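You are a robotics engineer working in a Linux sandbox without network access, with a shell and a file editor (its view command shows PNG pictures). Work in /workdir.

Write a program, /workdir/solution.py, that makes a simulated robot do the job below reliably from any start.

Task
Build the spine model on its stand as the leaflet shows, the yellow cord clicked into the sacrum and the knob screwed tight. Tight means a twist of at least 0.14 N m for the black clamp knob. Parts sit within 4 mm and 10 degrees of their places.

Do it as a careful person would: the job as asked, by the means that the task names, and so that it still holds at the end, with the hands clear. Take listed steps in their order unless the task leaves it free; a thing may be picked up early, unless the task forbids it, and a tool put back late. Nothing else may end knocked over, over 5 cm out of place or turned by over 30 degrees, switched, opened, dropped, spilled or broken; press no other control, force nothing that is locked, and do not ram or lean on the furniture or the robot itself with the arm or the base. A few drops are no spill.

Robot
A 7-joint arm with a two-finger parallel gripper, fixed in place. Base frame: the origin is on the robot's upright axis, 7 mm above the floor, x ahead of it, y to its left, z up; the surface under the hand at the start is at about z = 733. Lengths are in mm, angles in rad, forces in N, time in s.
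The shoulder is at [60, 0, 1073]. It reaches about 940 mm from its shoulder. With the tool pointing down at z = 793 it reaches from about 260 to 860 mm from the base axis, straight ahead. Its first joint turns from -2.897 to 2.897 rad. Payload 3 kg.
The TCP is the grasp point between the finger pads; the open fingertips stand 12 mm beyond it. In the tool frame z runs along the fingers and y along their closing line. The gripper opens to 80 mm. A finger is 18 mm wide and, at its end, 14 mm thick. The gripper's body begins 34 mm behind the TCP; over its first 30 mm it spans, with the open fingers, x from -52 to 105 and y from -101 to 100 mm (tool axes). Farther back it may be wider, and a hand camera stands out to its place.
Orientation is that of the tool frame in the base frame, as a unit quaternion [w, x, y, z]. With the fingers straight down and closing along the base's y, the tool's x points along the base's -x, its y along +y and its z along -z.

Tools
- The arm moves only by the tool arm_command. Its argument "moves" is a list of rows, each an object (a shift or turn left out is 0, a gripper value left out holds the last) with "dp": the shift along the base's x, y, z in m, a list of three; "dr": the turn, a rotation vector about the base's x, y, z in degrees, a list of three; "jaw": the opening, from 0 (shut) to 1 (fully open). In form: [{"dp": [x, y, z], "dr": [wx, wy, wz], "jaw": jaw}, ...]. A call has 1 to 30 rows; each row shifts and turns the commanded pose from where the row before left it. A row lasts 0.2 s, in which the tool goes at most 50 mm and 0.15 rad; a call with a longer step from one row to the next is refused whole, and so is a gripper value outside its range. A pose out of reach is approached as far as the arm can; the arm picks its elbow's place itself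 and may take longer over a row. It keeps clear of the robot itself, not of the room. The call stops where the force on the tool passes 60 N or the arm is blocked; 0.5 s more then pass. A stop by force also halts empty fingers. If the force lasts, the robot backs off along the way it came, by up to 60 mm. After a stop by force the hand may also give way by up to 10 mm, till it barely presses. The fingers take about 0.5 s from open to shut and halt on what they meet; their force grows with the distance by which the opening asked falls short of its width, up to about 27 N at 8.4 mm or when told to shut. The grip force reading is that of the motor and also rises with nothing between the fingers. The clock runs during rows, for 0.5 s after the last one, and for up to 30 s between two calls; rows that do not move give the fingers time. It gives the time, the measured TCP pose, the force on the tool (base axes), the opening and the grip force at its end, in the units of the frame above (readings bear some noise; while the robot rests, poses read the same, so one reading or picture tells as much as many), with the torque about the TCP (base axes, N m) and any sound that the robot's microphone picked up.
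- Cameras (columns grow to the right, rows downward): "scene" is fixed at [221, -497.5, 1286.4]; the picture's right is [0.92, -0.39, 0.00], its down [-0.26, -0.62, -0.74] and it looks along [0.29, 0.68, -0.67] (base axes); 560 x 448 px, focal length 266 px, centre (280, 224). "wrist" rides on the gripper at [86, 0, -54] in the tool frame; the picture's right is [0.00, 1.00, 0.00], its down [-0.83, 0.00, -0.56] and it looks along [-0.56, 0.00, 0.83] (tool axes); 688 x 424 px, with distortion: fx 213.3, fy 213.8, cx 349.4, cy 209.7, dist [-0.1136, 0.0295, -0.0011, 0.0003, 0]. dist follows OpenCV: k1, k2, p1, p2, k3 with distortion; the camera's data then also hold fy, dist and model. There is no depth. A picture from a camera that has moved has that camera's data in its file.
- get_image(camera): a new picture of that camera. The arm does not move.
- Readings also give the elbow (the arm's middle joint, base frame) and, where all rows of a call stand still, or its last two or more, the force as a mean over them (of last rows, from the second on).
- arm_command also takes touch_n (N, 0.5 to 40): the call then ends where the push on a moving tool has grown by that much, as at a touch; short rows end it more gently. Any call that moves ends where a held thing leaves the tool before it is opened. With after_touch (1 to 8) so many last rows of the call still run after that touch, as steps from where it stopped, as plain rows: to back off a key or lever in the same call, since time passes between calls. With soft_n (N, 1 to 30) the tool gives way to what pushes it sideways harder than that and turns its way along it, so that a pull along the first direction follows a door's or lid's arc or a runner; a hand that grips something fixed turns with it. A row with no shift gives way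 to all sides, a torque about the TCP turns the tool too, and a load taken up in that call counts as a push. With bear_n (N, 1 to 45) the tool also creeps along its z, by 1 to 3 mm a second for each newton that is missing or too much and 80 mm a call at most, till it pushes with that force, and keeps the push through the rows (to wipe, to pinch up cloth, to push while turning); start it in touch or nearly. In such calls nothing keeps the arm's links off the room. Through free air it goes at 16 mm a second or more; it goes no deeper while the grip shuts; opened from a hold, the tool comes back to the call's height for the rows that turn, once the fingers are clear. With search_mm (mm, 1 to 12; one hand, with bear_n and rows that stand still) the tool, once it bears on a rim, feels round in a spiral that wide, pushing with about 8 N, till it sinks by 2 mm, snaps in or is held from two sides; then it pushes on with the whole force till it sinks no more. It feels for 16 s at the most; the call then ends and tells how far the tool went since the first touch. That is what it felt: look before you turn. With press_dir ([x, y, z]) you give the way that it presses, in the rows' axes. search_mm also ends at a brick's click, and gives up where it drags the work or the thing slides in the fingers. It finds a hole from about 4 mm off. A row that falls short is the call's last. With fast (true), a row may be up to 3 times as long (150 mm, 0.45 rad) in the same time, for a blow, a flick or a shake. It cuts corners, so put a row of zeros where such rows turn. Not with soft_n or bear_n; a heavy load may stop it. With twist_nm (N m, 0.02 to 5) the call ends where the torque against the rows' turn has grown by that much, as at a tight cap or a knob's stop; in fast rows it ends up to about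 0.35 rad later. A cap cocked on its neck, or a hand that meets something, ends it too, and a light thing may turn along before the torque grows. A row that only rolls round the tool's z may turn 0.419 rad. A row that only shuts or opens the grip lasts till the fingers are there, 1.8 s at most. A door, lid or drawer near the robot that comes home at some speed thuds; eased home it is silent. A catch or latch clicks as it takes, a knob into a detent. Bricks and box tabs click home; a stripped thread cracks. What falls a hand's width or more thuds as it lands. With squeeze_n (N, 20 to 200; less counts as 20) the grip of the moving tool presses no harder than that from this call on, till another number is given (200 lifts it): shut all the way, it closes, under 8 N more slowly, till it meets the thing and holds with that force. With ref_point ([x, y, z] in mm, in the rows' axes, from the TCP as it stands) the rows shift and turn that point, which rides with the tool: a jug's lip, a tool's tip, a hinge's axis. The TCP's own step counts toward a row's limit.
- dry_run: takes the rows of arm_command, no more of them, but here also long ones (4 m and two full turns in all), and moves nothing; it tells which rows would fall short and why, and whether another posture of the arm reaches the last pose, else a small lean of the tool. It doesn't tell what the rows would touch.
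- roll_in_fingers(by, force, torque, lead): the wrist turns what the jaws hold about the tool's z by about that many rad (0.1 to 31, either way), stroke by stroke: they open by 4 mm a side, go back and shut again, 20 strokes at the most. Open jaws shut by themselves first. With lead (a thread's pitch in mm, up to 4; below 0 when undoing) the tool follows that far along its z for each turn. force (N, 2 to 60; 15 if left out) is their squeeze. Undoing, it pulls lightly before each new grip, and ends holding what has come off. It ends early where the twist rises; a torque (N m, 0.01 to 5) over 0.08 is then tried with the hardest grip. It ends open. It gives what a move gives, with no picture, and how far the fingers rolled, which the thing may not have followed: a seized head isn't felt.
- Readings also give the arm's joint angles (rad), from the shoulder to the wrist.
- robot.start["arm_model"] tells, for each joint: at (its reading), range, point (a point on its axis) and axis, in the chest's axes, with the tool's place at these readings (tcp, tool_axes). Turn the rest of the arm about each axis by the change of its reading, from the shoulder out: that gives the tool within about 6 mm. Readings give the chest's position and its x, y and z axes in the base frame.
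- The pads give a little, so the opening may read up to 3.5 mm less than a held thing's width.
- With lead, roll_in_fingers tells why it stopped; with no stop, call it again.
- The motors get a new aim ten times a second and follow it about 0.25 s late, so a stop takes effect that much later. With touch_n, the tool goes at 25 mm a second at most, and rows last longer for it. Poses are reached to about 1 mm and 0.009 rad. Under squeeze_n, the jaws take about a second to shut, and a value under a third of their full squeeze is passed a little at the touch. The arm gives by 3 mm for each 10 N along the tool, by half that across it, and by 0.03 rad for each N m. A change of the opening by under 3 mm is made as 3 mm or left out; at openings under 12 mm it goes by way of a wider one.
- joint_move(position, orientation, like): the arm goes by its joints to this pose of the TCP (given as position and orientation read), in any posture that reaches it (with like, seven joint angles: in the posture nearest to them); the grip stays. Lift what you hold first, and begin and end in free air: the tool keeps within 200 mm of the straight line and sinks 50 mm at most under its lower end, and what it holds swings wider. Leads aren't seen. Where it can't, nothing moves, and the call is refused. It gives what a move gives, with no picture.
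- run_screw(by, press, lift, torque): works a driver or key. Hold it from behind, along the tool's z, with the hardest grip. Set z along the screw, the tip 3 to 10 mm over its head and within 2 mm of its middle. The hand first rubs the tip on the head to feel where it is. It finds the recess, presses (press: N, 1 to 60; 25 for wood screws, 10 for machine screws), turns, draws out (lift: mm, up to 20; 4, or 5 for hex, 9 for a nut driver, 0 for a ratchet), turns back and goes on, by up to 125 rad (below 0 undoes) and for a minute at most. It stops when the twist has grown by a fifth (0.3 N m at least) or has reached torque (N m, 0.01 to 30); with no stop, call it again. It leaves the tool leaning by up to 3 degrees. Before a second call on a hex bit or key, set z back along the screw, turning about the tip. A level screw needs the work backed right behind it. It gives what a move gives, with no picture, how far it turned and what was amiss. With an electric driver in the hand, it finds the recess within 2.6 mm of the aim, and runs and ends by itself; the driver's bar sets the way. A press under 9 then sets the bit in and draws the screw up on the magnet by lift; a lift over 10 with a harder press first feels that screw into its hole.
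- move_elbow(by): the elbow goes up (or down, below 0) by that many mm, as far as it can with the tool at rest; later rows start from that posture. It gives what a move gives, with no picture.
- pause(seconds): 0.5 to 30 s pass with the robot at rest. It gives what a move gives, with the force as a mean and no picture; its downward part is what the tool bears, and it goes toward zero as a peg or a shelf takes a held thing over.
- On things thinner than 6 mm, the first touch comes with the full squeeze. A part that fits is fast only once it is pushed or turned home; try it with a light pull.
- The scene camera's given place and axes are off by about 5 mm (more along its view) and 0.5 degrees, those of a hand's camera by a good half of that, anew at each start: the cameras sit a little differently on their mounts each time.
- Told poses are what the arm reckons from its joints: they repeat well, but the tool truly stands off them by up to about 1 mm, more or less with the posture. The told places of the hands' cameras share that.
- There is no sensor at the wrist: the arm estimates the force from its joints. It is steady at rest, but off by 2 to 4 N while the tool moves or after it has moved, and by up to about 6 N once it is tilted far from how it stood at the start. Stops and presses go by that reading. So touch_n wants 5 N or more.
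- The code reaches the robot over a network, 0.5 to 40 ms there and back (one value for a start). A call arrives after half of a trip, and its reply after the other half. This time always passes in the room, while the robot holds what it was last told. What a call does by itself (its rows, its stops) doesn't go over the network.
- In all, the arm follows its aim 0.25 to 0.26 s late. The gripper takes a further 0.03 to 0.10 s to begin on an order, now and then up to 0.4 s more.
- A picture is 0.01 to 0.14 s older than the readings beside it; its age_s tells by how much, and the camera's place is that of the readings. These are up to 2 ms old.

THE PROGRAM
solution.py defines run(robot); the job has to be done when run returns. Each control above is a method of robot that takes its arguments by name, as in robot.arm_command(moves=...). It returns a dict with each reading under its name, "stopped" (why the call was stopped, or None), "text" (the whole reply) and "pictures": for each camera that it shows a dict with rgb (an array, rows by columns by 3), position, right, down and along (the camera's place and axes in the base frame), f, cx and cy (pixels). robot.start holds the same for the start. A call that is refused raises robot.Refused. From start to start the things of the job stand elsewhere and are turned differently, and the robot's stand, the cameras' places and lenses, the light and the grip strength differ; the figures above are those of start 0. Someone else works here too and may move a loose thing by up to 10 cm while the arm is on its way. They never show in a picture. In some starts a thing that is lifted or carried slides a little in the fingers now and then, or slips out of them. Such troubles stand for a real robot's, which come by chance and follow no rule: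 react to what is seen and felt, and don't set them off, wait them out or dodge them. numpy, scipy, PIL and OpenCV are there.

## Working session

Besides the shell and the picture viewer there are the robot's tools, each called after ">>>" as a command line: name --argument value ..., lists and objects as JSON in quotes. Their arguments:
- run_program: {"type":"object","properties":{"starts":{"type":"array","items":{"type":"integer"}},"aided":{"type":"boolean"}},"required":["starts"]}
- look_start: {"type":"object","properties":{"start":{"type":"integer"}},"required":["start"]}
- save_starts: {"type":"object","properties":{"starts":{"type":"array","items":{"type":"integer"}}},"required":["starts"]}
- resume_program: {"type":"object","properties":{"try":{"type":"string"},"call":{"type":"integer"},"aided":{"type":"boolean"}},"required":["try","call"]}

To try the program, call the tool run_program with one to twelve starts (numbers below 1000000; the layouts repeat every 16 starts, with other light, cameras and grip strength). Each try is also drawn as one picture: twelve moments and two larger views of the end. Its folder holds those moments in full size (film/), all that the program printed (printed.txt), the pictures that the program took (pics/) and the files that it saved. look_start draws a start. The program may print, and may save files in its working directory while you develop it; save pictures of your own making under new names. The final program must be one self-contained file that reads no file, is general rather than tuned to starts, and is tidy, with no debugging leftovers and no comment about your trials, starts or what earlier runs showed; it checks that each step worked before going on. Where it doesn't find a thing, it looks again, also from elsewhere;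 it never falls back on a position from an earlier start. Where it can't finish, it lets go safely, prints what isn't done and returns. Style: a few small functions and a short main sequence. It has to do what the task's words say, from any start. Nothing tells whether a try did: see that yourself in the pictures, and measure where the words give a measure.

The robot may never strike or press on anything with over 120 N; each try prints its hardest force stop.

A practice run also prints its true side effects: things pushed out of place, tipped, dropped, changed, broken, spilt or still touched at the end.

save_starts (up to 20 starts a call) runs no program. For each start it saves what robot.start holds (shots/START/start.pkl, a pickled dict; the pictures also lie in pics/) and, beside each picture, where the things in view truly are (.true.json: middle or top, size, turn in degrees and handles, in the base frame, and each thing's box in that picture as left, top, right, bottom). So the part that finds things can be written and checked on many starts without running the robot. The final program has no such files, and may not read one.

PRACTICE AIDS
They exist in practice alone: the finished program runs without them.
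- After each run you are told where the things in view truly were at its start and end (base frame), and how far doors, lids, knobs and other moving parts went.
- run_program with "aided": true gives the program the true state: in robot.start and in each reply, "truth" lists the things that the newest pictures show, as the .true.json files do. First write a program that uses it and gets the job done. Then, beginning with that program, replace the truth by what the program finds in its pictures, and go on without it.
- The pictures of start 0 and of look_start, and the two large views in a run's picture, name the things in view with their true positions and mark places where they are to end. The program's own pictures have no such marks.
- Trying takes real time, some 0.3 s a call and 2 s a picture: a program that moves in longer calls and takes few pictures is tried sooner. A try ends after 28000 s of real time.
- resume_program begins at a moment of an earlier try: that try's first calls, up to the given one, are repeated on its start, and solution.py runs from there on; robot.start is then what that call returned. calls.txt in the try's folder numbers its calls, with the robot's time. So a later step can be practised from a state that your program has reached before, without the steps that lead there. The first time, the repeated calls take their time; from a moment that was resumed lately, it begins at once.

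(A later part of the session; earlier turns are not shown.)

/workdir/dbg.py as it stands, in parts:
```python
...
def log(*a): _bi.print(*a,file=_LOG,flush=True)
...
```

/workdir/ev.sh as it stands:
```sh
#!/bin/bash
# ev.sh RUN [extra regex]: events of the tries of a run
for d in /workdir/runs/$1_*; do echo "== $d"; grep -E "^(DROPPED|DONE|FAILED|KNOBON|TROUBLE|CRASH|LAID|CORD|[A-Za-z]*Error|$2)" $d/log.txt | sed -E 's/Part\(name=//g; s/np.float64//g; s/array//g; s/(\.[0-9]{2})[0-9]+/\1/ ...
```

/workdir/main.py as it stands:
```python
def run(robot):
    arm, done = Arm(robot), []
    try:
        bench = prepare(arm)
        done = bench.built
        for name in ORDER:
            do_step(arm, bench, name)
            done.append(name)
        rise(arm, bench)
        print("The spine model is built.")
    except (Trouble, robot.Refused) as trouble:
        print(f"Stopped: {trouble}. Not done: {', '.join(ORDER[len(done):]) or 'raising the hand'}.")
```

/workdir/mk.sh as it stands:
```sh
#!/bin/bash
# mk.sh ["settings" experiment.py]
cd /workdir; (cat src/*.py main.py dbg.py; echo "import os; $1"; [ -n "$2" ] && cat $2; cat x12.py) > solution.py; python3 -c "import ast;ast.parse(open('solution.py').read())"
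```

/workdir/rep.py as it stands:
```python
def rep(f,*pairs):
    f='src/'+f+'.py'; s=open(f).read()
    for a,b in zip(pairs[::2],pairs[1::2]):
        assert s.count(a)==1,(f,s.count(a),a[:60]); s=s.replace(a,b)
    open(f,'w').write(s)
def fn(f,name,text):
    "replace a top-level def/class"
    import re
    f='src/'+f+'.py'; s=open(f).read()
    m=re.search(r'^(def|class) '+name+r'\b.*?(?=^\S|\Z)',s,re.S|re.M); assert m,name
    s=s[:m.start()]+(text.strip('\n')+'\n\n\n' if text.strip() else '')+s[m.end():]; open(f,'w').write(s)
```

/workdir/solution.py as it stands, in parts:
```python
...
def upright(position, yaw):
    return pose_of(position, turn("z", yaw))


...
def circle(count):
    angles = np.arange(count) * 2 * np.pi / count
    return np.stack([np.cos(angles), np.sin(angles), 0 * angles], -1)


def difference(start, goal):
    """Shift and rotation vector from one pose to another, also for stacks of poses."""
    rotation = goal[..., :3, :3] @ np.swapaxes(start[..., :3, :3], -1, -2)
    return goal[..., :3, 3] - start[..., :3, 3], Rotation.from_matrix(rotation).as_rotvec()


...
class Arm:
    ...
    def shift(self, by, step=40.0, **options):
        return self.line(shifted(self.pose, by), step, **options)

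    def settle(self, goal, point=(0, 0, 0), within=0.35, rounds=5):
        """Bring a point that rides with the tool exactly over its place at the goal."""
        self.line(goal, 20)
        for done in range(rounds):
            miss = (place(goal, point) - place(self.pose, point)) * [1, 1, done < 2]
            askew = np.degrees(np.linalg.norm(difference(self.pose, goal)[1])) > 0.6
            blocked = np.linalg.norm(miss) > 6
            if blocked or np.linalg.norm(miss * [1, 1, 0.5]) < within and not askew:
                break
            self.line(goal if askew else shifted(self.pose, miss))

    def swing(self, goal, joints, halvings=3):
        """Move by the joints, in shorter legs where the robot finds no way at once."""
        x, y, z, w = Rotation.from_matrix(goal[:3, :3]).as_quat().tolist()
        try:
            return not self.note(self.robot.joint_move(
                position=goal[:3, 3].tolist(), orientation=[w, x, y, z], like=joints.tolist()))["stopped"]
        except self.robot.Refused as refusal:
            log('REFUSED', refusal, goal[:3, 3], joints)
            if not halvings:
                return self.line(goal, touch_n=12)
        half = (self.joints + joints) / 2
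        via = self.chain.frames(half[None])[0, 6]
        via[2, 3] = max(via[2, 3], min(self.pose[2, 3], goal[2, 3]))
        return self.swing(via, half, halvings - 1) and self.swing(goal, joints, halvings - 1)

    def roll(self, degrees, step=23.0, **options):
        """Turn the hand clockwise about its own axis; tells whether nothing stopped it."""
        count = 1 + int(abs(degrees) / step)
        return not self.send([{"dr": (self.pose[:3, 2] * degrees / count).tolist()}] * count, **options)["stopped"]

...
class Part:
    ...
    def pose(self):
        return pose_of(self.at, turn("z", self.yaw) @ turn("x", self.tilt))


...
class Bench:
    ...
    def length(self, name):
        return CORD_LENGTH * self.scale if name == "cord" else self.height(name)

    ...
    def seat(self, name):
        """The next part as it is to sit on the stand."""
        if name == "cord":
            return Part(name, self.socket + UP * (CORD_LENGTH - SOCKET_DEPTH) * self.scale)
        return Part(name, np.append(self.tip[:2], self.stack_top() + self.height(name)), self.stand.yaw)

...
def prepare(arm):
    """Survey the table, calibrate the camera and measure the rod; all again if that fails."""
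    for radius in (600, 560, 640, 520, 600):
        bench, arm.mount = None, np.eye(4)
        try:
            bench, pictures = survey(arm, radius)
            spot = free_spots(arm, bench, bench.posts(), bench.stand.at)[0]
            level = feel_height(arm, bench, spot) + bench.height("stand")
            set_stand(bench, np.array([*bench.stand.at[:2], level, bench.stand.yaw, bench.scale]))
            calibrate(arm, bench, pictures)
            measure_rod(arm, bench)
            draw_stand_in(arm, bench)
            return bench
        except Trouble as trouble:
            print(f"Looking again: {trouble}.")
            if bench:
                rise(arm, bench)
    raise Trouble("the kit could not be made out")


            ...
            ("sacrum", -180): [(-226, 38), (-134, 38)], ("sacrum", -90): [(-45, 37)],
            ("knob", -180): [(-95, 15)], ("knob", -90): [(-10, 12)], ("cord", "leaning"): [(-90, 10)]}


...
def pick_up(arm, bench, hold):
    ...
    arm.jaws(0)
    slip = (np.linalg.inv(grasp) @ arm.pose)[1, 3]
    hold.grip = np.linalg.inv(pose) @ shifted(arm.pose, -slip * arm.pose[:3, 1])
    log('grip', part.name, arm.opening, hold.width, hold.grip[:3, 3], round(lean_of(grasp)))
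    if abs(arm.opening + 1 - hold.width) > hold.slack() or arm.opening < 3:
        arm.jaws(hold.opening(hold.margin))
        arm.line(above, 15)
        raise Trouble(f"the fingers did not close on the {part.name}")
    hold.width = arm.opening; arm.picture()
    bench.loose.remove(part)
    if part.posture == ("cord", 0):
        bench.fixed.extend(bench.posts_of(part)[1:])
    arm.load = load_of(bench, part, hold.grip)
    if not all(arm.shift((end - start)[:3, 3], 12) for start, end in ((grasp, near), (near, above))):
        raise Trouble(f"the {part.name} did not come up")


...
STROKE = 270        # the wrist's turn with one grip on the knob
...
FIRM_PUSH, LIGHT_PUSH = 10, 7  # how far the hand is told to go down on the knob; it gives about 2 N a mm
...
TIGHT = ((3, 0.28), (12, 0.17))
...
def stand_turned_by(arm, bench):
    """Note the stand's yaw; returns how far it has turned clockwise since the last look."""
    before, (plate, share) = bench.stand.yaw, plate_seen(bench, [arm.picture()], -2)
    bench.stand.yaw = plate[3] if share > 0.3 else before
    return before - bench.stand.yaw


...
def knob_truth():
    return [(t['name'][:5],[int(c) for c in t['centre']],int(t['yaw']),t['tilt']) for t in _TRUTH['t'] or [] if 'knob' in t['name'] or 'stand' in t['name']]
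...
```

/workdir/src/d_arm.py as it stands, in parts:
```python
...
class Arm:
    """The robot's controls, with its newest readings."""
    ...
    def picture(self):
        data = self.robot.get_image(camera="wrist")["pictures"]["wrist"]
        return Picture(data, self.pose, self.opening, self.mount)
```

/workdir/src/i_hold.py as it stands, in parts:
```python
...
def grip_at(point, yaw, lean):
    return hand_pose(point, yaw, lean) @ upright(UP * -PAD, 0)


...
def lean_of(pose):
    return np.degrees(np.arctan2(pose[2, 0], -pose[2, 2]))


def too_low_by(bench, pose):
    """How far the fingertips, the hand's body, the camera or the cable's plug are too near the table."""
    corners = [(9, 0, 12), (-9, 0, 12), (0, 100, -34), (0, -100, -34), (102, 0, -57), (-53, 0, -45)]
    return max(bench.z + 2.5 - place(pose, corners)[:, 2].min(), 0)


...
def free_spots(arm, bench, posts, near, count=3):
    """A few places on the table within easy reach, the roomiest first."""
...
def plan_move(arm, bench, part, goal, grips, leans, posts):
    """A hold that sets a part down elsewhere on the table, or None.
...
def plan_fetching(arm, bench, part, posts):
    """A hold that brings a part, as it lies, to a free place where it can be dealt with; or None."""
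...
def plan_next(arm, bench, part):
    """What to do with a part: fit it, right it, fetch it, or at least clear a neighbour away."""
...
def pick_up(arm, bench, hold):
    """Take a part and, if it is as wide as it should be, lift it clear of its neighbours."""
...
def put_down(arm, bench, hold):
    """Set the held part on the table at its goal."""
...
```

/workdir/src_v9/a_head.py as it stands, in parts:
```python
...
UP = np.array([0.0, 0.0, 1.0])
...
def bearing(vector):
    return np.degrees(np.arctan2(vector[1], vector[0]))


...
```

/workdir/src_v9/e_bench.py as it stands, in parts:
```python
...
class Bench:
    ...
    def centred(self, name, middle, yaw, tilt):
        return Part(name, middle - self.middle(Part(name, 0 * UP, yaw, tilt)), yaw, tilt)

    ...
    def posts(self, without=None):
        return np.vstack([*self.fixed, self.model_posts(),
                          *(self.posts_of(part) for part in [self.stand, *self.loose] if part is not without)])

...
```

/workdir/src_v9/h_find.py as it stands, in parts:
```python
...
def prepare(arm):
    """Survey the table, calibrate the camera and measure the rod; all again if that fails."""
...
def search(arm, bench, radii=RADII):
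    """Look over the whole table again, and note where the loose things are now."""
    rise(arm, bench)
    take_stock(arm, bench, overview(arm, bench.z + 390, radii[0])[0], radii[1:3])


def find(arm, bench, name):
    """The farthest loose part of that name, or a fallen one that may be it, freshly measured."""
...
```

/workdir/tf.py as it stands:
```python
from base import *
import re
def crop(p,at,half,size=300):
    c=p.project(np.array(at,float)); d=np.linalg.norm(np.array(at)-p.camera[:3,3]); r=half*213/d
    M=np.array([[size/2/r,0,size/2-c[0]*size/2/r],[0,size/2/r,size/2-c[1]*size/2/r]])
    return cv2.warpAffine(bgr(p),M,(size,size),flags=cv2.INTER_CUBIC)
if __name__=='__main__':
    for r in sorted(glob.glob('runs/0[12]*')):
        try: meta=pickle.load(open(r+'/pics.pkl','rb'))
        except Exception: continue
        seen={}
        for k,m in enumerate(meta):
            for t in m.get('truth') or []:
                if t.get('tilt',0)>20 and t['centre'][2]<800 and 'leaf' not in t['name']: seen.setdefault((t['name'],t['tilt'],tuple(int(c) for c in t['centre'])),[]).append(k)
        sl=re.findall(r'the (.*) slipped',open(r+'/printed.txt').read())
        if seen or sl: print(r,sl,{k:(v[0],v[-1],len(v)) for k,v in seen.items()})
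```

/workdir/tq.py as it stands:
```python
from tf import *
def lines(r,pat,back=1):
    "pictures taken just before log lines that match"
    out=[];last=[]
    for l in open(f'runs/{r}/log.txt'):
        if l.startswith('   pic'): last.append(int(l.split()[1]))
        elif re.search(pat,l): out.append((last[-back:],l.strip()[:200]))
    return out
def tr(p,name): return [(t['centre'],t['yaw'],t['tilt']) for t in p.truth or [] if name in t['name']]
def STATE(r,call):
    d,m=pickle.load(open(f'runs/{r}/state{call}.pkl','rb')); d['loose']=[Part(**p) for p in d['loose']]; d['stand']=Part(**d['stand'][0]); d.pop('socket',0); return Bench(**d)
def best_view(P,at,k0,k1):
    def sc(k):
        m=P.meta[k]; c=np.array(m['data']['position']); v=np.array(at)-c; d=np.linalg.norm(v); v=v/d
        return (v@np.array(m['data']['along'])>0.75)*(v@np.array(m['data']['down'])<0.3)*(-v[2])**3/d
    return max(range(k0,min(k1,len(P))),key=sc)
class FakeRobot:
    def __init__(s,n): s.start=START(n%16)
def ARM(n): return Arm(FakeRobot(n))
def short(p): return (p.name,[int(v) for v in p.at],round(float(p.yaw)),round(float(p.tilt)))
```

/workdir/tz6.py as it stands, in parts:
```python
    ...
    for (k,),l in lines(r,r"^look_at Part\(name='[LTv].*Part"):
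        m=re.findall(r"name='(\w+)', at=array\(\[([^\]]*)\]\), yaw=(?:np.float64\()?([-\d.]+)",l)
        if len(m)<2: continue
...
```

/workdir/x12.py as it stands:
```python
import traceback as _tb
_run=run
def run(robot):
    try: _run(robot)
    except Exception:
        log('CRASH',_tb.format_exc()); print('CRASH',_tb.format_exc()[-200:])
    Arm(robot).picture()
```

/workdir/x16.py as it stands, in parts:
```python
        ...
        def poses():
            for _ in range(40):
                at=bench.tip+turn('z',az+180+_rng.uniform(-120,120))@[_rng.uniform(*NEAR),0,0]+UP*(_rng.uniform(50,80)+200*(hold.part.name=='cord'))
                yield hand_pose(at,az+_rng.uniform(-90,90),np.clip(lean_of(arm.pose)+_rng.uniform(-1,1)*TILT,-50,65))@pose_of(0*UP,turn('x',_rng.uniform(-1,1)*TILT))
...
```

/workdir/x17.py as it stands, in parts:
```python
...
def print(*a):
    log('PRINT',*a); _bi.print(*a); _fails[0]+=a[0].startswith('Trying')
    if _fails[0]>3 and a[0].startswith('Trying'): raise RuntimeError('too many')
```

```bash
cd /workdir && cat > x18.py <<'E'
_S=int(os.getcwd().split('start')[-1]); _rng=np.random.default_rng(_S)
def _tr(arm,n):
    arm.picture(); return [([int(c) for c in t['centre']],int(t['yaw']),t['tilt']) for t in _TRUTH['t'] or [] if n in t['name']]
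def run(robot):
    arm=Arm(robot); bench=prepare(arm); name='red disc'
    for rnd in range(2):
        part=find(arm,bench,name); posts=bench.posts(without=part); hold=None
        for _ in range(2):
            for spot,yaw in product(free_spots(arm,bench,posts,part.at)[:2],(90,-90,0,180)):
                goal=bench.centred(name,spot+UP*17*bench.scale,bearing(spot)+yaw+_rng.uniform(-30,30),90)
                hold=plan_move(arm,bench,part,goal,[((0,0,-5),(90,-90),2,0)],(45,-45,40,-40,50,-50),posts)
                if hold: break
            if hold: break
            h=plan_fetching(arm,bench,part,posts); pick_up(arm,bench,h); put_down(arm,bench,h); part=find(arm,bench,name); posts=bench.posts(without=part)
        pick_up(arm,bench,hold); put_down(arm,bench,hold); log('LAID',_tr(arm,'red sp')); bench.tried=[]
        search(arm,bench)
        for k in range(4):
            try:
                hold=plan_next(arm,bench,find(arm,bench,name))
                if not hold.goal: log('DONE',k,_tr(arm,'red sp')); break
                pick_up(arm,bench,hold); put_down(arm,bench,hold); bench.tried=[]; log('LAID again',_tr(arm,'red sp'))
            except Trouble as t: log('TROUBLE',t); search(arm,bench)
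E
./mk.sh "" x18.py
```

```text
(no output)
```

>>> run_program --starts '[4012,4013,4014]' --aided true

```text
start 4012: the program ran to its end; ended at 212 s after 135 calls; force stops 0; side effects: none; picture: runs/054_start4012/film.png
truly, at the start (base frame, mm): model stand middle [642.0, -53.0, 881.0], turned -8.0 degrees; model sacrum middle [490.0, -120.0, 763.0], turned 180.0 degrees; grey spinal disc middle [663.0, -272.0, 743.0], turned 165.0 degrees; red tipped vertebra middle [705.0, 399.0, 753.0], turned 152.0 degrees; red spinal disc middle [540.0, -355.0, 743.0], turned 24.0 degrees; orange tipped vertebra middle [374.0, 371.0, 753.0], turned 54.0 degrees; grey spinal disc middle [662.0, -395.0, 743.0], turned -30.0 degrees; green tipped vertebra middle [613.0, 241.0, 753.0], turned 167.0 degrees; grey spinal disc middle [470.0, 27.0, 743.0], turned 147.0 degrees; blue tipped vertebra middle [778.0, -251.0, 753.0], turned 95.0 degrees; grey spinal disc middle [664.0, -198.0, 743.0], turned 82.0 degrees; purple tipped vertebra middle [577.0, 418.0, 753.0], turned 10.0 degrees; grey spinal disc middle [649.0, -466.0, 743.0], turned 48.0 degrees; black tipped vertebra middle [504.0, 142.0, 753.0], turned 59.0 degrees; yellow spinal cord rod middle [723.0, -294.0, 862.0], turned 7.0 degrees; black clamp knob middle [582.0, -282.0, 747.0], turned -128.0 degrees
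truly, at the end (base frame, mm): model stand middle [625.0, -52.0, 881.0], turned -12.0 degrees; model sacrum middle [490.0, -120.0, 763.0], turned 180.0 degrees; grey spinal disc middle [663.0, -272.0, 743.0], turned 165.0 degrees; red tipped vertebra middle [705.0, 399.0, 753.0], turned 152.0 degrees; red spinal disc middle [468.0, -288.0, 743.0], turned 24.0 degrees; orange tipped vertebra middle [374.0, 371.0, 753.0], turned 54.0 degrees; grey spinal disc middle [662.0, -395.0, 743.0], turned -30.0 degrees; green tipped vertebra middle [613.0, 241.0, 753.0], turned 167.0 degrees; grey spinal disc middle [470.0, 27.0, 743.0], turned 147.0 degrees; blue tipped vertebra middle [778.0, -251.0, 753.0], turned 95.0 degrees; purple tipped vertebra middle [577.0, 418.0, 753.0], turned 10.0 degrees; grey spinal disc middle [649.0, -466.0, 743.0], turned 48.0 degrees; black tipped vertebra middle [504.0, 142.0, 753.0], turned 59.0 degrees; yellow spinal cord rod middle [723.0, -294.0, 862.0], turned 7.0 degrees; black clamp knob middle [582.0, -282.0, 747.0], turned -128.0 degrees
CRASH on.py", line 1680, in pick_up
    part, (grasp, near, above, _) = hold.part, hold.to_part.poses
                                    ^^^^^^^^^
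AttributeError: 'NoneType' object has no attribute 'part'

start 4013: the program ran to its end; ended at 150 s after 104 calls; force stops 0; side effects: none; picture: runs/054_start4013/film.png
truly, at the start (base frame, mm): model stand middle [649.0, 158.0, 882.0], turned -69.0 degrees; model sacrum middle [418.0, -27.0, 764.0], turned 71.0 degrees; grey spinal disc middle [518.0, 142.0, 745.0], turned 8.0 degrees; red tipped vertebra middle [601.0, 551.0, 755.0], turned -130.0 degrees; red spinal disc middle [625.0, -17.0, 745.0], turned 112.0 degrees; orange tipped vertebra middle [428.0, 114.0, 755.0], turned 85.0 degrees; grey spinal disc middle [838.0, -134.0, 745.0], turned 20.0 degrees; green tipped vertebra middle [706.0, 382.0, 755.0], turned 81.0 degrees; grey spinal disc middle [647.0, -240.0, 745.0], turned 26.0 degrees; blue tipped vertebra middle [815.0, -6.0, 755.0], turned -45.0 degrees; grey spinal disc middle [647.0, -356.0, 745.0], turned 78.0 degrees; purple tipped vertebra middle [312.0, 250.0, 755.0], turned -2.0 degrees; grey spinal disc middle [748.0, -234.0, 745.0], turned 123.0 degrees; black tipped vertebra middle [445.0, 537.0, 755.0], turned 149.0 degrees; yellow spinal cord rod middle [742.0, -123.0, 863.0], turned 12.0 degrees; black clamp knob middle [615.0, -138.0, 749.0], turned -77.0 degrees
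truly, at the end (base frame, mm): model stand middle [649.0, 158.0, 882.0], turned -69.0 degrees; model sacrum middle [418.0, -27.0, 764.0], turned 71.0 degrees; grey spinal disc middle [518.0, 142.0, 745.0], turned 8.0 degrees; red spinal disc middle [586.0, -17.0, 745.0], turned 112.0 degrees; orange tipped vertebra middle [428.0, 114.0, 755.0], turned 85.0 degrees; grey spinal disc middle [838.0, -134.0, 745.0], turned 20.0 degrees; green tipped vertebra middle [706.0, 382.0, 755.0], turned 81.0 degrees; grey spinal disc middle [647.0, -240.0, 745.0], turned 26.0 degrees; blue tipped vertebra middle [815.0, -6.0, 755.0], turned -45.0 degrees; grey spinal disc middle [647.0, -356.0, 745.0], turned 78.0 degrees; purple tipped vertebra middle [312.0, 250.0, 755.0], turned -2.0 degrees; grey spinal disc middle [748.0, -234.0, 745.0], turned 123.0 degrees; black tipped vertebra middle [445.0, 537.0, 755.0], turned 149.0 degrees; yellow spinal cord rod middle [742.0, -123.0, 863.0], turned 12.0 degrees; black clamp knob middle [615.0, -138.0, 749.0], turned -77.0 degrees
CRASH on.py", line 1680, in pick_up
    part, (grasp, near, above, _) = hold.part, hold.to_part.poses
                                    ^^^^^^^^^
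AttributeError: 'NoneType' object has no attribute 'part'

start 4014: the program ran to its end; ended at 137 s after 96 calls; force stops 0; side effects: none; picture: runs/054_start4014/film.png
truly, at the start (base frame, mm): model stand middle [584.0, 491.0, 896.0], turned 34.0 degrees; model sacrum middle [315.0, 530.0, 771.0], turned 32.0 degrees; grey spinal disc middle [666.0, 381.0, 750.0], turned -70.0 degrees; red tipped vertebra middle [442.0, 765.0, 761.0], turned 107.0 degrees; red spinal disc middle [617.0, -45.0, 750.0], turned -119.0 degrees; orange tipped vertebra middle [323.0, 706.0, 761.0], turned 161.0 degrees; grey spinal disc middle [838.0, 71.0, 750.0], turned -92.0 degrees; green tipped vertebra middle [740.0, 308.0, 761.0], turned -139.0 degrees; grey spinal disc middle [663.0, 106.0, 750.0], turned 25.0 degrees; blue tipped vertebra middle [621.0, 261.0, 761.0], turned -39.0 degrees; grey spinal disc middle [410.0, 293.0, 750.0], turned -32.0 degrees; purple tipped vertebra middle [341.0, 392.0, 761.0], turned -147.0 degrees; grey spinal disc middle [458.0, 219.0, 750.0], turned 74.0 degrees; black tipped vertebra middle [465.0, 582.0, 761.0], turned -116.0 degrees; yellow spinal cord rod middle [808.0, 147.0, 875.0], turned 32.0 degrees; black clamp knob middle [869.0, -94.0, 754.0], turned -72.0 degrees
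truly, at the end (base frame, mm): model stand middle [584.0, 491.0, 896.0], turned 34.0 degrees; model sacrum middle [315.0, 530.0, 771.0], turned 32.0 degrees; grey spinal disc middle [666.0, 381.0, 750.0], turned -70.0 degrees; red tipped vertebra middle [442.0, 765.0, 761.0], turned 107.0 degrees; red spinal disc middle [609.0, -48.0, 750.0], turned -120.0 degrees; orange tipped vertebra middle [323.0, 706.0, 761.0], turned 161.0 degrees; grey spinal disc middle [838.0, 71.0, 750.0], turned -92.0 degrees; green tipped vertebra middle [740.0, 308.0, 761.0], turned -139.0 degrees; grey spinal disc middle [663.0, 106.0, 750.0], turned 25.0 degrees; blue tipped vertebra middle [621.0, 261.0, 761.0], turned -39.0 degrees; grey spinal disc middle [410.0, 293.0, 750.0], turned -32.0 degrees; purple tipped vertebra middle [341.0, 392.0, 761.0], turned -147.0 degrees; grey spinal disc middle [458.0, 219.0, 750.0], turned 74.0 degrees; black tipped vertebra middle [465.0, 582.0, 761.0], turned -116.0 degrees; yellow spinal cord rod middle [808.0, 147.0, 875.0], turned 32.0 degrees; black clamp knob middle [869.0, -94.0, 754.0], turned -72.0 degrees
CRASH on.py", line 1680, in pick_up
    part, (grasp, near, above, _) = hold.part, hold.to_part.poses
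                                    ^^^^^^^^^
AttributeError: 'NoneType' object has no attribute 'part'
```

```bash
cd /workdir; ./ev.sh 054 "grip|lying" 120
```

```text
== /workdir/runs/054_start4012
lying red disc 14.07 32.19 -459 -260
grip red disc 30.4 31.90 [-0.    0.    4.13] 0
grip red disc 30.1 31.90 [ 0.16 -0.    5.43] 0
CRASH Traceback (most recent call last):
AttributeError: 'NoneType' object has no attribute 'part'
== /workdir/runs/054_start4013
grip red disc 30.0 31.79 [-0.04  0.    4.68] 0
grip red disc 30.5 31.79 [0.17 0.   4.48] 0
CRASH Traceback (most recent call last):
AttributeError: 'NoneType' object has no attribute 'part'
== /workdir/runs/054_start4014
grip red disc 32.2 33.66 [-0.24 -0.    4.11] 0
grip red disc 47.8 48.65 [0.   0.28 4.61] 0
CRASH Traceback (most recent call last):
AttributeError: 'NoneType' object has no attribute 'part'
```

```bash
cd /workdir && cat > te4.py <<'E'
from tq import *
r='048_start4002'; c=min(int(re.search(r'state(\d+)',f).group(1)) for f in glob.glob(f'runs/{r}/state*')); b=STATE(r,c); arm=ARM(2)
part=[p for p in b.loose if p.name=='red disc'][0]; posts=b.posts(without=part); sp=free_spots(arm,b,posts,part.at); part.at[:2]=sp[0][:2]; part.yaw=bearing(sp[0])
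for lean in range(-70,71,10): print(lean,round(too_low_by(b,grip_at(part.at-UP*3,0,lean)),1),round(too_low_by(b,grip_at(sp[0]+UP*17,0,lean)),1),end='; ')
for yaw in (90,-90,0,180):
    goal=b.centred('red disc',sp[0]+UP*17,bearing(sp[0])+yaw,90)
    h=plan_move(arm,b,part,goal,[((0,0,-3),(90,-90),2,0)],(30,-30,35,-35,40,-40,25,-25),posts); print(yaw,h and lean_of(h.to_part.poses[0]))
E
python3 te4.py
```

```text
-70 69.1 59.3; -60 51.4 41.6; -50 32.0 22.2; -40 11.5 1.7; -30 3.7 0; -20 2.6 0; -10 1.3 0; 0 0 0; 10 1.3 0; 20 2.6 0; 30 3.7 0; 40 4.6 0; 50 5.1 0; 60 15.0 5.1; 70 27.2 17.3; 90 None
-90 None
0 -29.999999999999996
180 None
```

```bash
cd /workdir && sed -i 's/\[((0,0,-5),(90,-90),2,0)\],(45,-45,40,-40,50,-50)/[((0,0,-3),(90,-90),2,0)],(-30,-35,50,55)/' x18.py && ./mk.sh "" x18.py
```

```text
(no output)
```

>>> run_program --starts '[4013,4014]' --aided true

```text
start 4013: the program ran to its end; ended at 288 s after 180 calls; force stops 0; side effects: none; picture: runs/055_start4013/film.png
truly, at the start (base frame, mm): model stand middle [649.0, 158.0, 882.0], turned -69.0 degrees; model sacrum middle [418.0, -27.0, 764.0], turned 71.0 degrees; grey spinal disc middle [518.0, 142.0, 745.0], turned 8.0 degrees; red tipped vertebra middle [601.0, 551.0, 755.0], turned -130.0 degrees; red spinal disc middle [625.0, -17.0, 745.0], turned 112.0 degrees; orange tipped vertebra middle [428.0, 114.0, 755.0], turned 85.0 degrees; grey spinal disc middle [838.0, -134.0, 745.0], turned 20.0 degrees; green tipped vertebra middle [706.0, 382.0, 755.0], turned 81.0 degrees; grey spinal disc middle [647.0, -240.0, 745.0], turned 26.0 degrees; blue tipped vertebra middle [815.0, -6.0, 755.0], turned -45.0 degrees; grey spinal disc middle [647.0, -356.0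, 745.0], turned 78.0 degrees; purple tipped vertebra middle [312.0, 250.0, 755.0], turned -2.0 degrees; grey spinal disc middle [748.0, -234.0, 745.0], turned 123.0 degrees; black tipped vertebra middle [445.0, 537.0, 755.0], turned 149.0 degrees; yellow spinal cord rod middle [742.0, -123.0, 863.0], turned 12.0 degrees; black clamp knob middle [615.0, -138.0, 749.0], turned -77.0 degrees
truly, at the end (base frame, mm):

start 4014: the program ran to its end; ended at 320 s after 207 calls; force stops 0; side effects: none; picture: runs/055_start4014/film.png
truly, at the start (base frame, mm): model stand middle [584.0, 491.0, 896.0], turned 34.0 degrees; model sacrum middle [315.0, 530.0, 771.0], turned 32.0 degrees; grey spinal disc middle [666.0, 381.0, 750.0], turned -70.0 degrees; red tipped vertebra middle [442.0, 765.0, 761.0], turned 107.0 degrees; red spinal disc middle [617.0, -45.0, 750.0], turned -119.0 degrees; orange tipped vertebra middle [323.0, 706.0, 761.0], turned 161.0 degrees; grey spinal disc middle [838.0, 71.0, 750.0], turned -92.0 degrees; green tipped vertebra middle [740.0, 308.0, 761.0], turned -139.0 degrees; grey spinal disc middle [663.0, 106.0, 750.0], turned 25.0 degrees; blue tipped vertebra middle [621.0, 261.0, 761.0], turned -39.0 degrees; grey spinal disc middle [410.0, 293.0, 750.0], turned -32.0 degrees; purple tipped vertebra middle [341.0, 392.0, 761.0], turned -147.0 degrees; grey spinal disc middle [458.0, 219.0, 750.0], turned 74.0 degrees; black tipped vertebra middle [465.0, 582.0, 761.0], turned -116.0 degrees; yellow spinal cord rod middle [808.0, 147.0, 875.0], turned 32.0 degrees; black clamp knob middle [869.0, -94.0, 754.0], turned -72.0 degrees
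truly, at the end (base frame, mm): model stand middle [584.0, 491.0, 896.0], turned 34.0 degrees; model sacrum middle [315.0, 530.0, 771.0], turned 32.0 degrees; grey spinal disc middle [666.0, 381.0, 750.0], turned -70.0 degrees; red tipped vertebra middle [442.0, 765.0, 761.0], turned 107.0 degrees; red spinal disc middle [610.0, -49.0, 750.0], turned -90.0 degrees; orange tipped vertebra middle [323.0, 706.0, 761.0], turned 161.0 degrees; grey spinal disc middle [838.0, 71.0, 750.0], turned -92.0 degrees; green tipped vertebra middle [740.0, 308.0, 761.0], turned -139.0 degrees; grey spinal disc middle [663.0, 106.0, 750.0], turned 25.0 degrees; blue tipped vertebra middle [621.0, 261.0, 761.0], turned -39.0 degrees; grey spinal disc middle [410.0, 293.0, 750.0], turned -32.0 degrees; purple tipped vertebra middle [341.0, 392.0, 761.0], turned -147.0 degrees; grey spinal disc middle [458.0, 219.0, 750.0], turned 74.0 degrees; black tipped vertebra middle [465.0, 582.0, 761.0], turned -116.0 degrees; yellow spinal cord rod middle [808.0, 147.0, 875.0], turned 32.0 degrees; black clamp knob middle [869.0, -94.0, 754.0], turned -72.0 degrees
```

```bash
cd /workdir; ./ev.sh 055 "grip|lying" 120
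```

```text
== /workdir/runs/055_start4013
grip red disc 44.6 45.99 [0.   4.1  7.37] -30
LAID [([585, -20, 756], 84, 90)]
lying red disc 2.20 46.75 -627 -628
lying red disc 2.59 46.07 -607 -593
grip red disc 44.3 45.99 [ 0.    6.85 -1.79] -30
LAID again [([587, -16, 745], 97, 0)]
DONE 1 [([587, -16, 745], 97, 0)]
grip red disc 44.6 45.99 [-0.    3.72  7.87] -30
LAID []
DONE 0 []
== /workdir/runs/055_start4014
grip red disc 47.6 48.70 [0.   3.51 6.61] -30
LAID [([608, -49, 762], 76, 90)]
lying red disc 2.21 49.21 -610 -662
lying red disc 2.11 48.89 -642 -627
grip red disc 47.6 48.70 [ 0.    6.54 -1.25] -30
LAID again [([612, -49, 750], -98, 180)]
DONE 1 [([612, -49, 750], -98, 180)]
grip red disc 47.6 48.70 [-0.    3.8   7.21] -30
LAID [([609, -50, 762], -76, 90)]
lying red disc 2.12 49.06 -641 -658
lying red disc 2.26 48.56 -623 -652
grip red disc 47.6 48.70 [-0.    6.44 -1.48] -30
LAID again [([610, -49, 750], -90, 180)]
DONE 1 [([610, -49, 750], -90, 180)]
```

```bash
cd /workdir && tail -22 runs/055_start4013/log.txt | grep -v "pic " | sed -E 's/np.float64//g' | cut -c1-220 | tail -8; python3 -c "
import cv2; im=cv2.imread('runs/055_start4013/film.png'); print(im.shape); cv2.imwrite('v/m.png',cv2.resize(im,None,fx=0.55,fy=0.55,interpolation=cv2.INTER_AREA))"
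```

```text
knob 1.0
parts ['cord', 'sacr', 'L4', 'L2', 'L4', 'T12', 'L3', 'T12', 'grey', 'grey', 'grey', 'grey', 'grey', 'red ', 'knob'] [Part(name='sacrum', at=array([424.33, -31.67, 788.34]), yaw=0.0, tilt=0.0)]
   > 176 284.5 (293) [645.9, -36.5, 1081.8] F [-0.5, 1.0, 2.6] Mz -0.14 w 56.7 q [-0.05  0.34 -0.01  1.53  0.    1.62  0.  ] 
   > 177 287.4 (295) [645.4, -36.6, 799.7] F [-1.6, 0.9, 5.0] Mz -0.12 w 56.7 q [-0.05  0.69 -0.01  1.75  0.01  1.05 -0.  ] 
bore 0.20915516
look_at Part(name='red disc', at=array([583.59, -32.83, 749.53]), yaw=(0.43661105442841747), tilt=0.0) Part(name='red disc', at=array([584.58, -33.34, 749.53]), yaw=(1.6069376748544186), tilt=0.0)
DONE 0 []
   > 180 0.0 (297) [373.5, 84.0, 1078.2] F [0.0, 0.0, 0.0] Mz 0.0 w 79.9 q [ 0.57 -0.75 -0.28  2.71 -0.2   1.18  0.44] 
(1000, 1280, 3)
```

View /workdir/v/m.png

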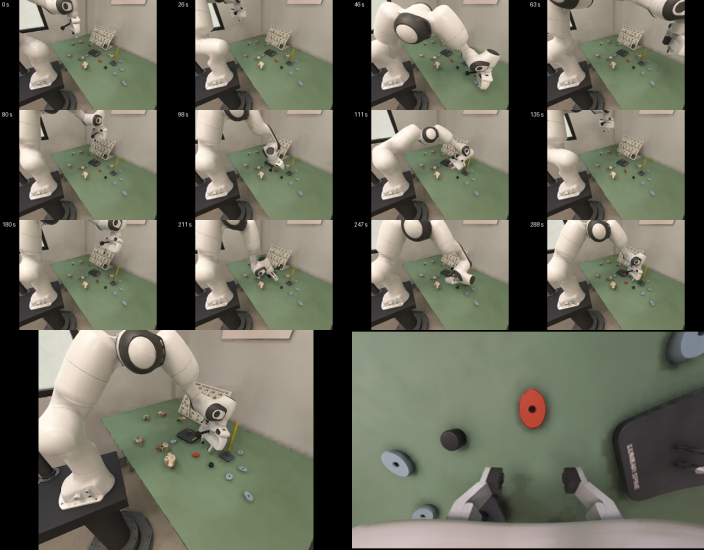

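```bash
cd /workdir && python3 - <<'E'
from rep import *
rep('j_fit','''        except Trouble as trouble:
            print(f"Trying again: {trouble}.")''','''        except (Trouble, arm.robot.Refused) as trouble:
            print(f"Trying again: {trouble}.")''')
fn('j_fit','tighten','''
def twist_step(arm, bench, idle):
    """Turn the knob a little and return the twist; a stop, a turning stand or skidding fingers show a high one."""
    level, stopped = arm.pose[2, 3], not arm.roll(10, 2.6, twist_nm=0.35)
    turned, skidded, twist = stand_turned_by(arm, bench), arm.pose[2, 3] < level - 0.65, arm.reply["moment"][2]
    log('tighten', int(stopped), int(skidded), round(twist - idle, 2), round(bench.stand.yaw, 1), round(arm.pose[2, 3] - bench.seat("knob").at[2], 1), arm.reply['force'], knob_truth())
    if stopped or turned > 4:
        return idle + max(turned / 10, 0.4)
    return max(twist, idle + 0.32) if skidded else twist


def tighten(arm, bench, twists):
    """Turn the knob on by a stroke in small steps; tells whether it came tight."""
    for _ in range(STROKE // 10):
        idle = np.median(twists)
        twists.append(twist_step(arm, bench, idle))
        if any(np.mean(twists[-count:]) > idle + twist for count, twist in TIGHT):
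            return True
        if arm.pose[2, 3] < bench.seat("knob").at[2] - 2.5:  # the fingertips are nearing the top bone
            break
        if arm.reply["stopped"]:  # which has also ended the push
            arm.shift(UP * -LIGHT_PUSH, 2.6)
    return False
''')
E
cat > strip.py <<'E'
import glob,re,ast
s=''.join(open(f).read() for f in sorted(glob.glob('/workdir/src/*.py'))+['/workdir/main.py'])
s=s.replace('; arm.picture()\n','\n').replace(' as refusal:',':')
s=re.sub(r'^ +(log\(|save\(arm|steps, ok = arm).*\n','',s,flags=re.M)
s=re.sub(r'\n{4,}','\n\n\n',s)
open('/workdir/solution.py','w').write(s)
t=ast.parse(s)
names=[n.id for n in ast.walk(t) if isinstance(n,ast.Name) and isinstance(n.ctx,ast.Load)]+[n.attr for n in ast.walk(t) if isinstance(n,ast.Attribute) and isinstance(n.ctx,ast.Load)]
import builtins
defs={n.name for n in ast.walk(t) if isinstance(n,(ast.FunctionDef,ast.ClassDef))}|{(a.asname or a.name) for n in ast.walk(t) if isinstance(n,(ast.Import,ast.ImportFrom)) for a in n.names}
stores={n.id for n in ast.walk(t) if isinstance(n,ast.Name) and isinstance(n.ctx,ast.Store)}|{a.arg for a in ast.walk(t) if isinstance(a,ast.arg)}|{n.name for n in ast.walk(t) if isinstance(n,ast.ExceptHandler)}
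print('unused',sorted(x for x in (defs|stores)-set(names) if x))
print('undefined',{n.id for n in ast.walk(t) if isinstance(n,ast.Name)}-defs-stores-set(dir(builtins)))
for f in ast.walk(t):
    if isinstance(f,ast.FunctionDef):
        L={n.id for n in ast.walk(f) if isinstance(n,ast.Name) and isinstance(n.ctx,ast.Load)}
        U=({n.id for n in ast.walk(f) if isinstance(n,ast.Name) and isinstance(n.ctx,ast.Store)}|{a.arg for a in f.args.args})-L-{'_'}
        if U: print('unused in',f.name,U)
        if f.end_lineno-f.lineno>30: print('long',f.name,f.end_lineno-f.lineno)
for i,l in enumerate(s.split('\n')):
    if len(l)>120 or l!=l.rstrip() or re.search(r'[^ ]; \w+[.(]',l) and '#' not in l and '"' not in l: print(i+1,len(l),l[:140])
print(len(s.split('\n')),'lines')
E
python3 strip.py; grep -n -B3 -E "^(def|class|@|# ---)" solution.py | awk -F'[-:]' 'BEGIN{b=0} {print}' | python3 -c "
import sys,re
L=open('/workdir/solution.py').read().split('\n')
for i,l in enumerate(L):
    if re.match(r'(def|class|@|# ---)',l) and not L[i-1].startswith('@') and not L[i-2].startswith('# ---') and (L[i-1] or L[i-2]): print('spacing',i+1,l[:50])"
```

```text
unused ['_', '__init__', 'run']
undefined set()
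680 126     points = np.outer(range(10, 180, 5), -UP) if part.name == "cord" else circle(24) * 10 - UP * 0.8 * bench.length(part.name)
1425 125                   ((0, 0, -3), (11, -11, 80, -80, 22, -22, 70, -70), 1, 4), ((0, 0, -3), (34, -34, 58, -58, 46, -46), 1, 6)],
1449 122 RIGHTING = {("vertebra", -180): [(-60, 55), (-68, 60)], ("vertebra", 90): [(45, 32)], ("disc", 90): [(30, 14), (150, 14)],
1481 121     anyhow = [(middle, (slant + 90, slant - 90), 8 + 2 * middle[1], 8 + abs(slant) / 10) for slant in range(-80, 81, 20)]
2091 lines
```

```bash
cd /workdir && python3 - <<'E'
from rep import *
rep('e_bench','''    points = np.outer(range(10, 180, 5), -UP) if part.name == "cord" else circle(24) * 10 - UP * 0.8 * bench.length(part.name)
    votes = 0
''','''    votes, points = 0, circle(24) * 10 - UP * 0.8 * bench.length(part.name)
    if part.name == "cord":
        points = np.outer(range(10, 180, 5), -UP)
''')
rep('i_hold','''1, 4), ((0, 0, -3), (34,''','''1, 4),
                  ((0, 0, -3), (34,''',
'''[(45, 32)], ("disc", 90): [(30, 14), (150, 14)],
''','''[(45, 32)],
''','''[(-10, 12)], ("cord", "leaning")''','''[(-10, 12)],
            ("disc", 90): [(30, 14), (150, 14)], ("cord", "leaning")''',
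'''8 + abs(slant) / 10) for slant''','''8 + abs(slant) / 10)
              for slant''')
rep('d_arm','''            askew = np.degrees(np.linalg.norm(difference(self.pose, goal)[1])) > 0.6
            blocked = np.linalg.norm(miss) > 6
''','''            blocked, askew = np.linalg.norm(difference(self.pose, goal), axis=1) > (6, np.radians(0.6))
''')
E
python3 strip.py; python3 -c "
import importlib.util,sys
sp=importlib.util.spec_from_file_location('s','solution.py'); m=importlib.util.module_from_spec(sp); sys.modules['s']=m; sp.loader.exec_module(m)
import numpy as np
print(np.linalg.norm(m.difference(np.eye(4), m.upright([1,2,9],0.3)), axis=1) > (6, np.radians(0.6)))"; rm -rf __pycache__; cp solution.py final_v1.py
```

```text
unused ['_', '__init__', 'run']
undefined set()
2094 lines
[ True False]
```

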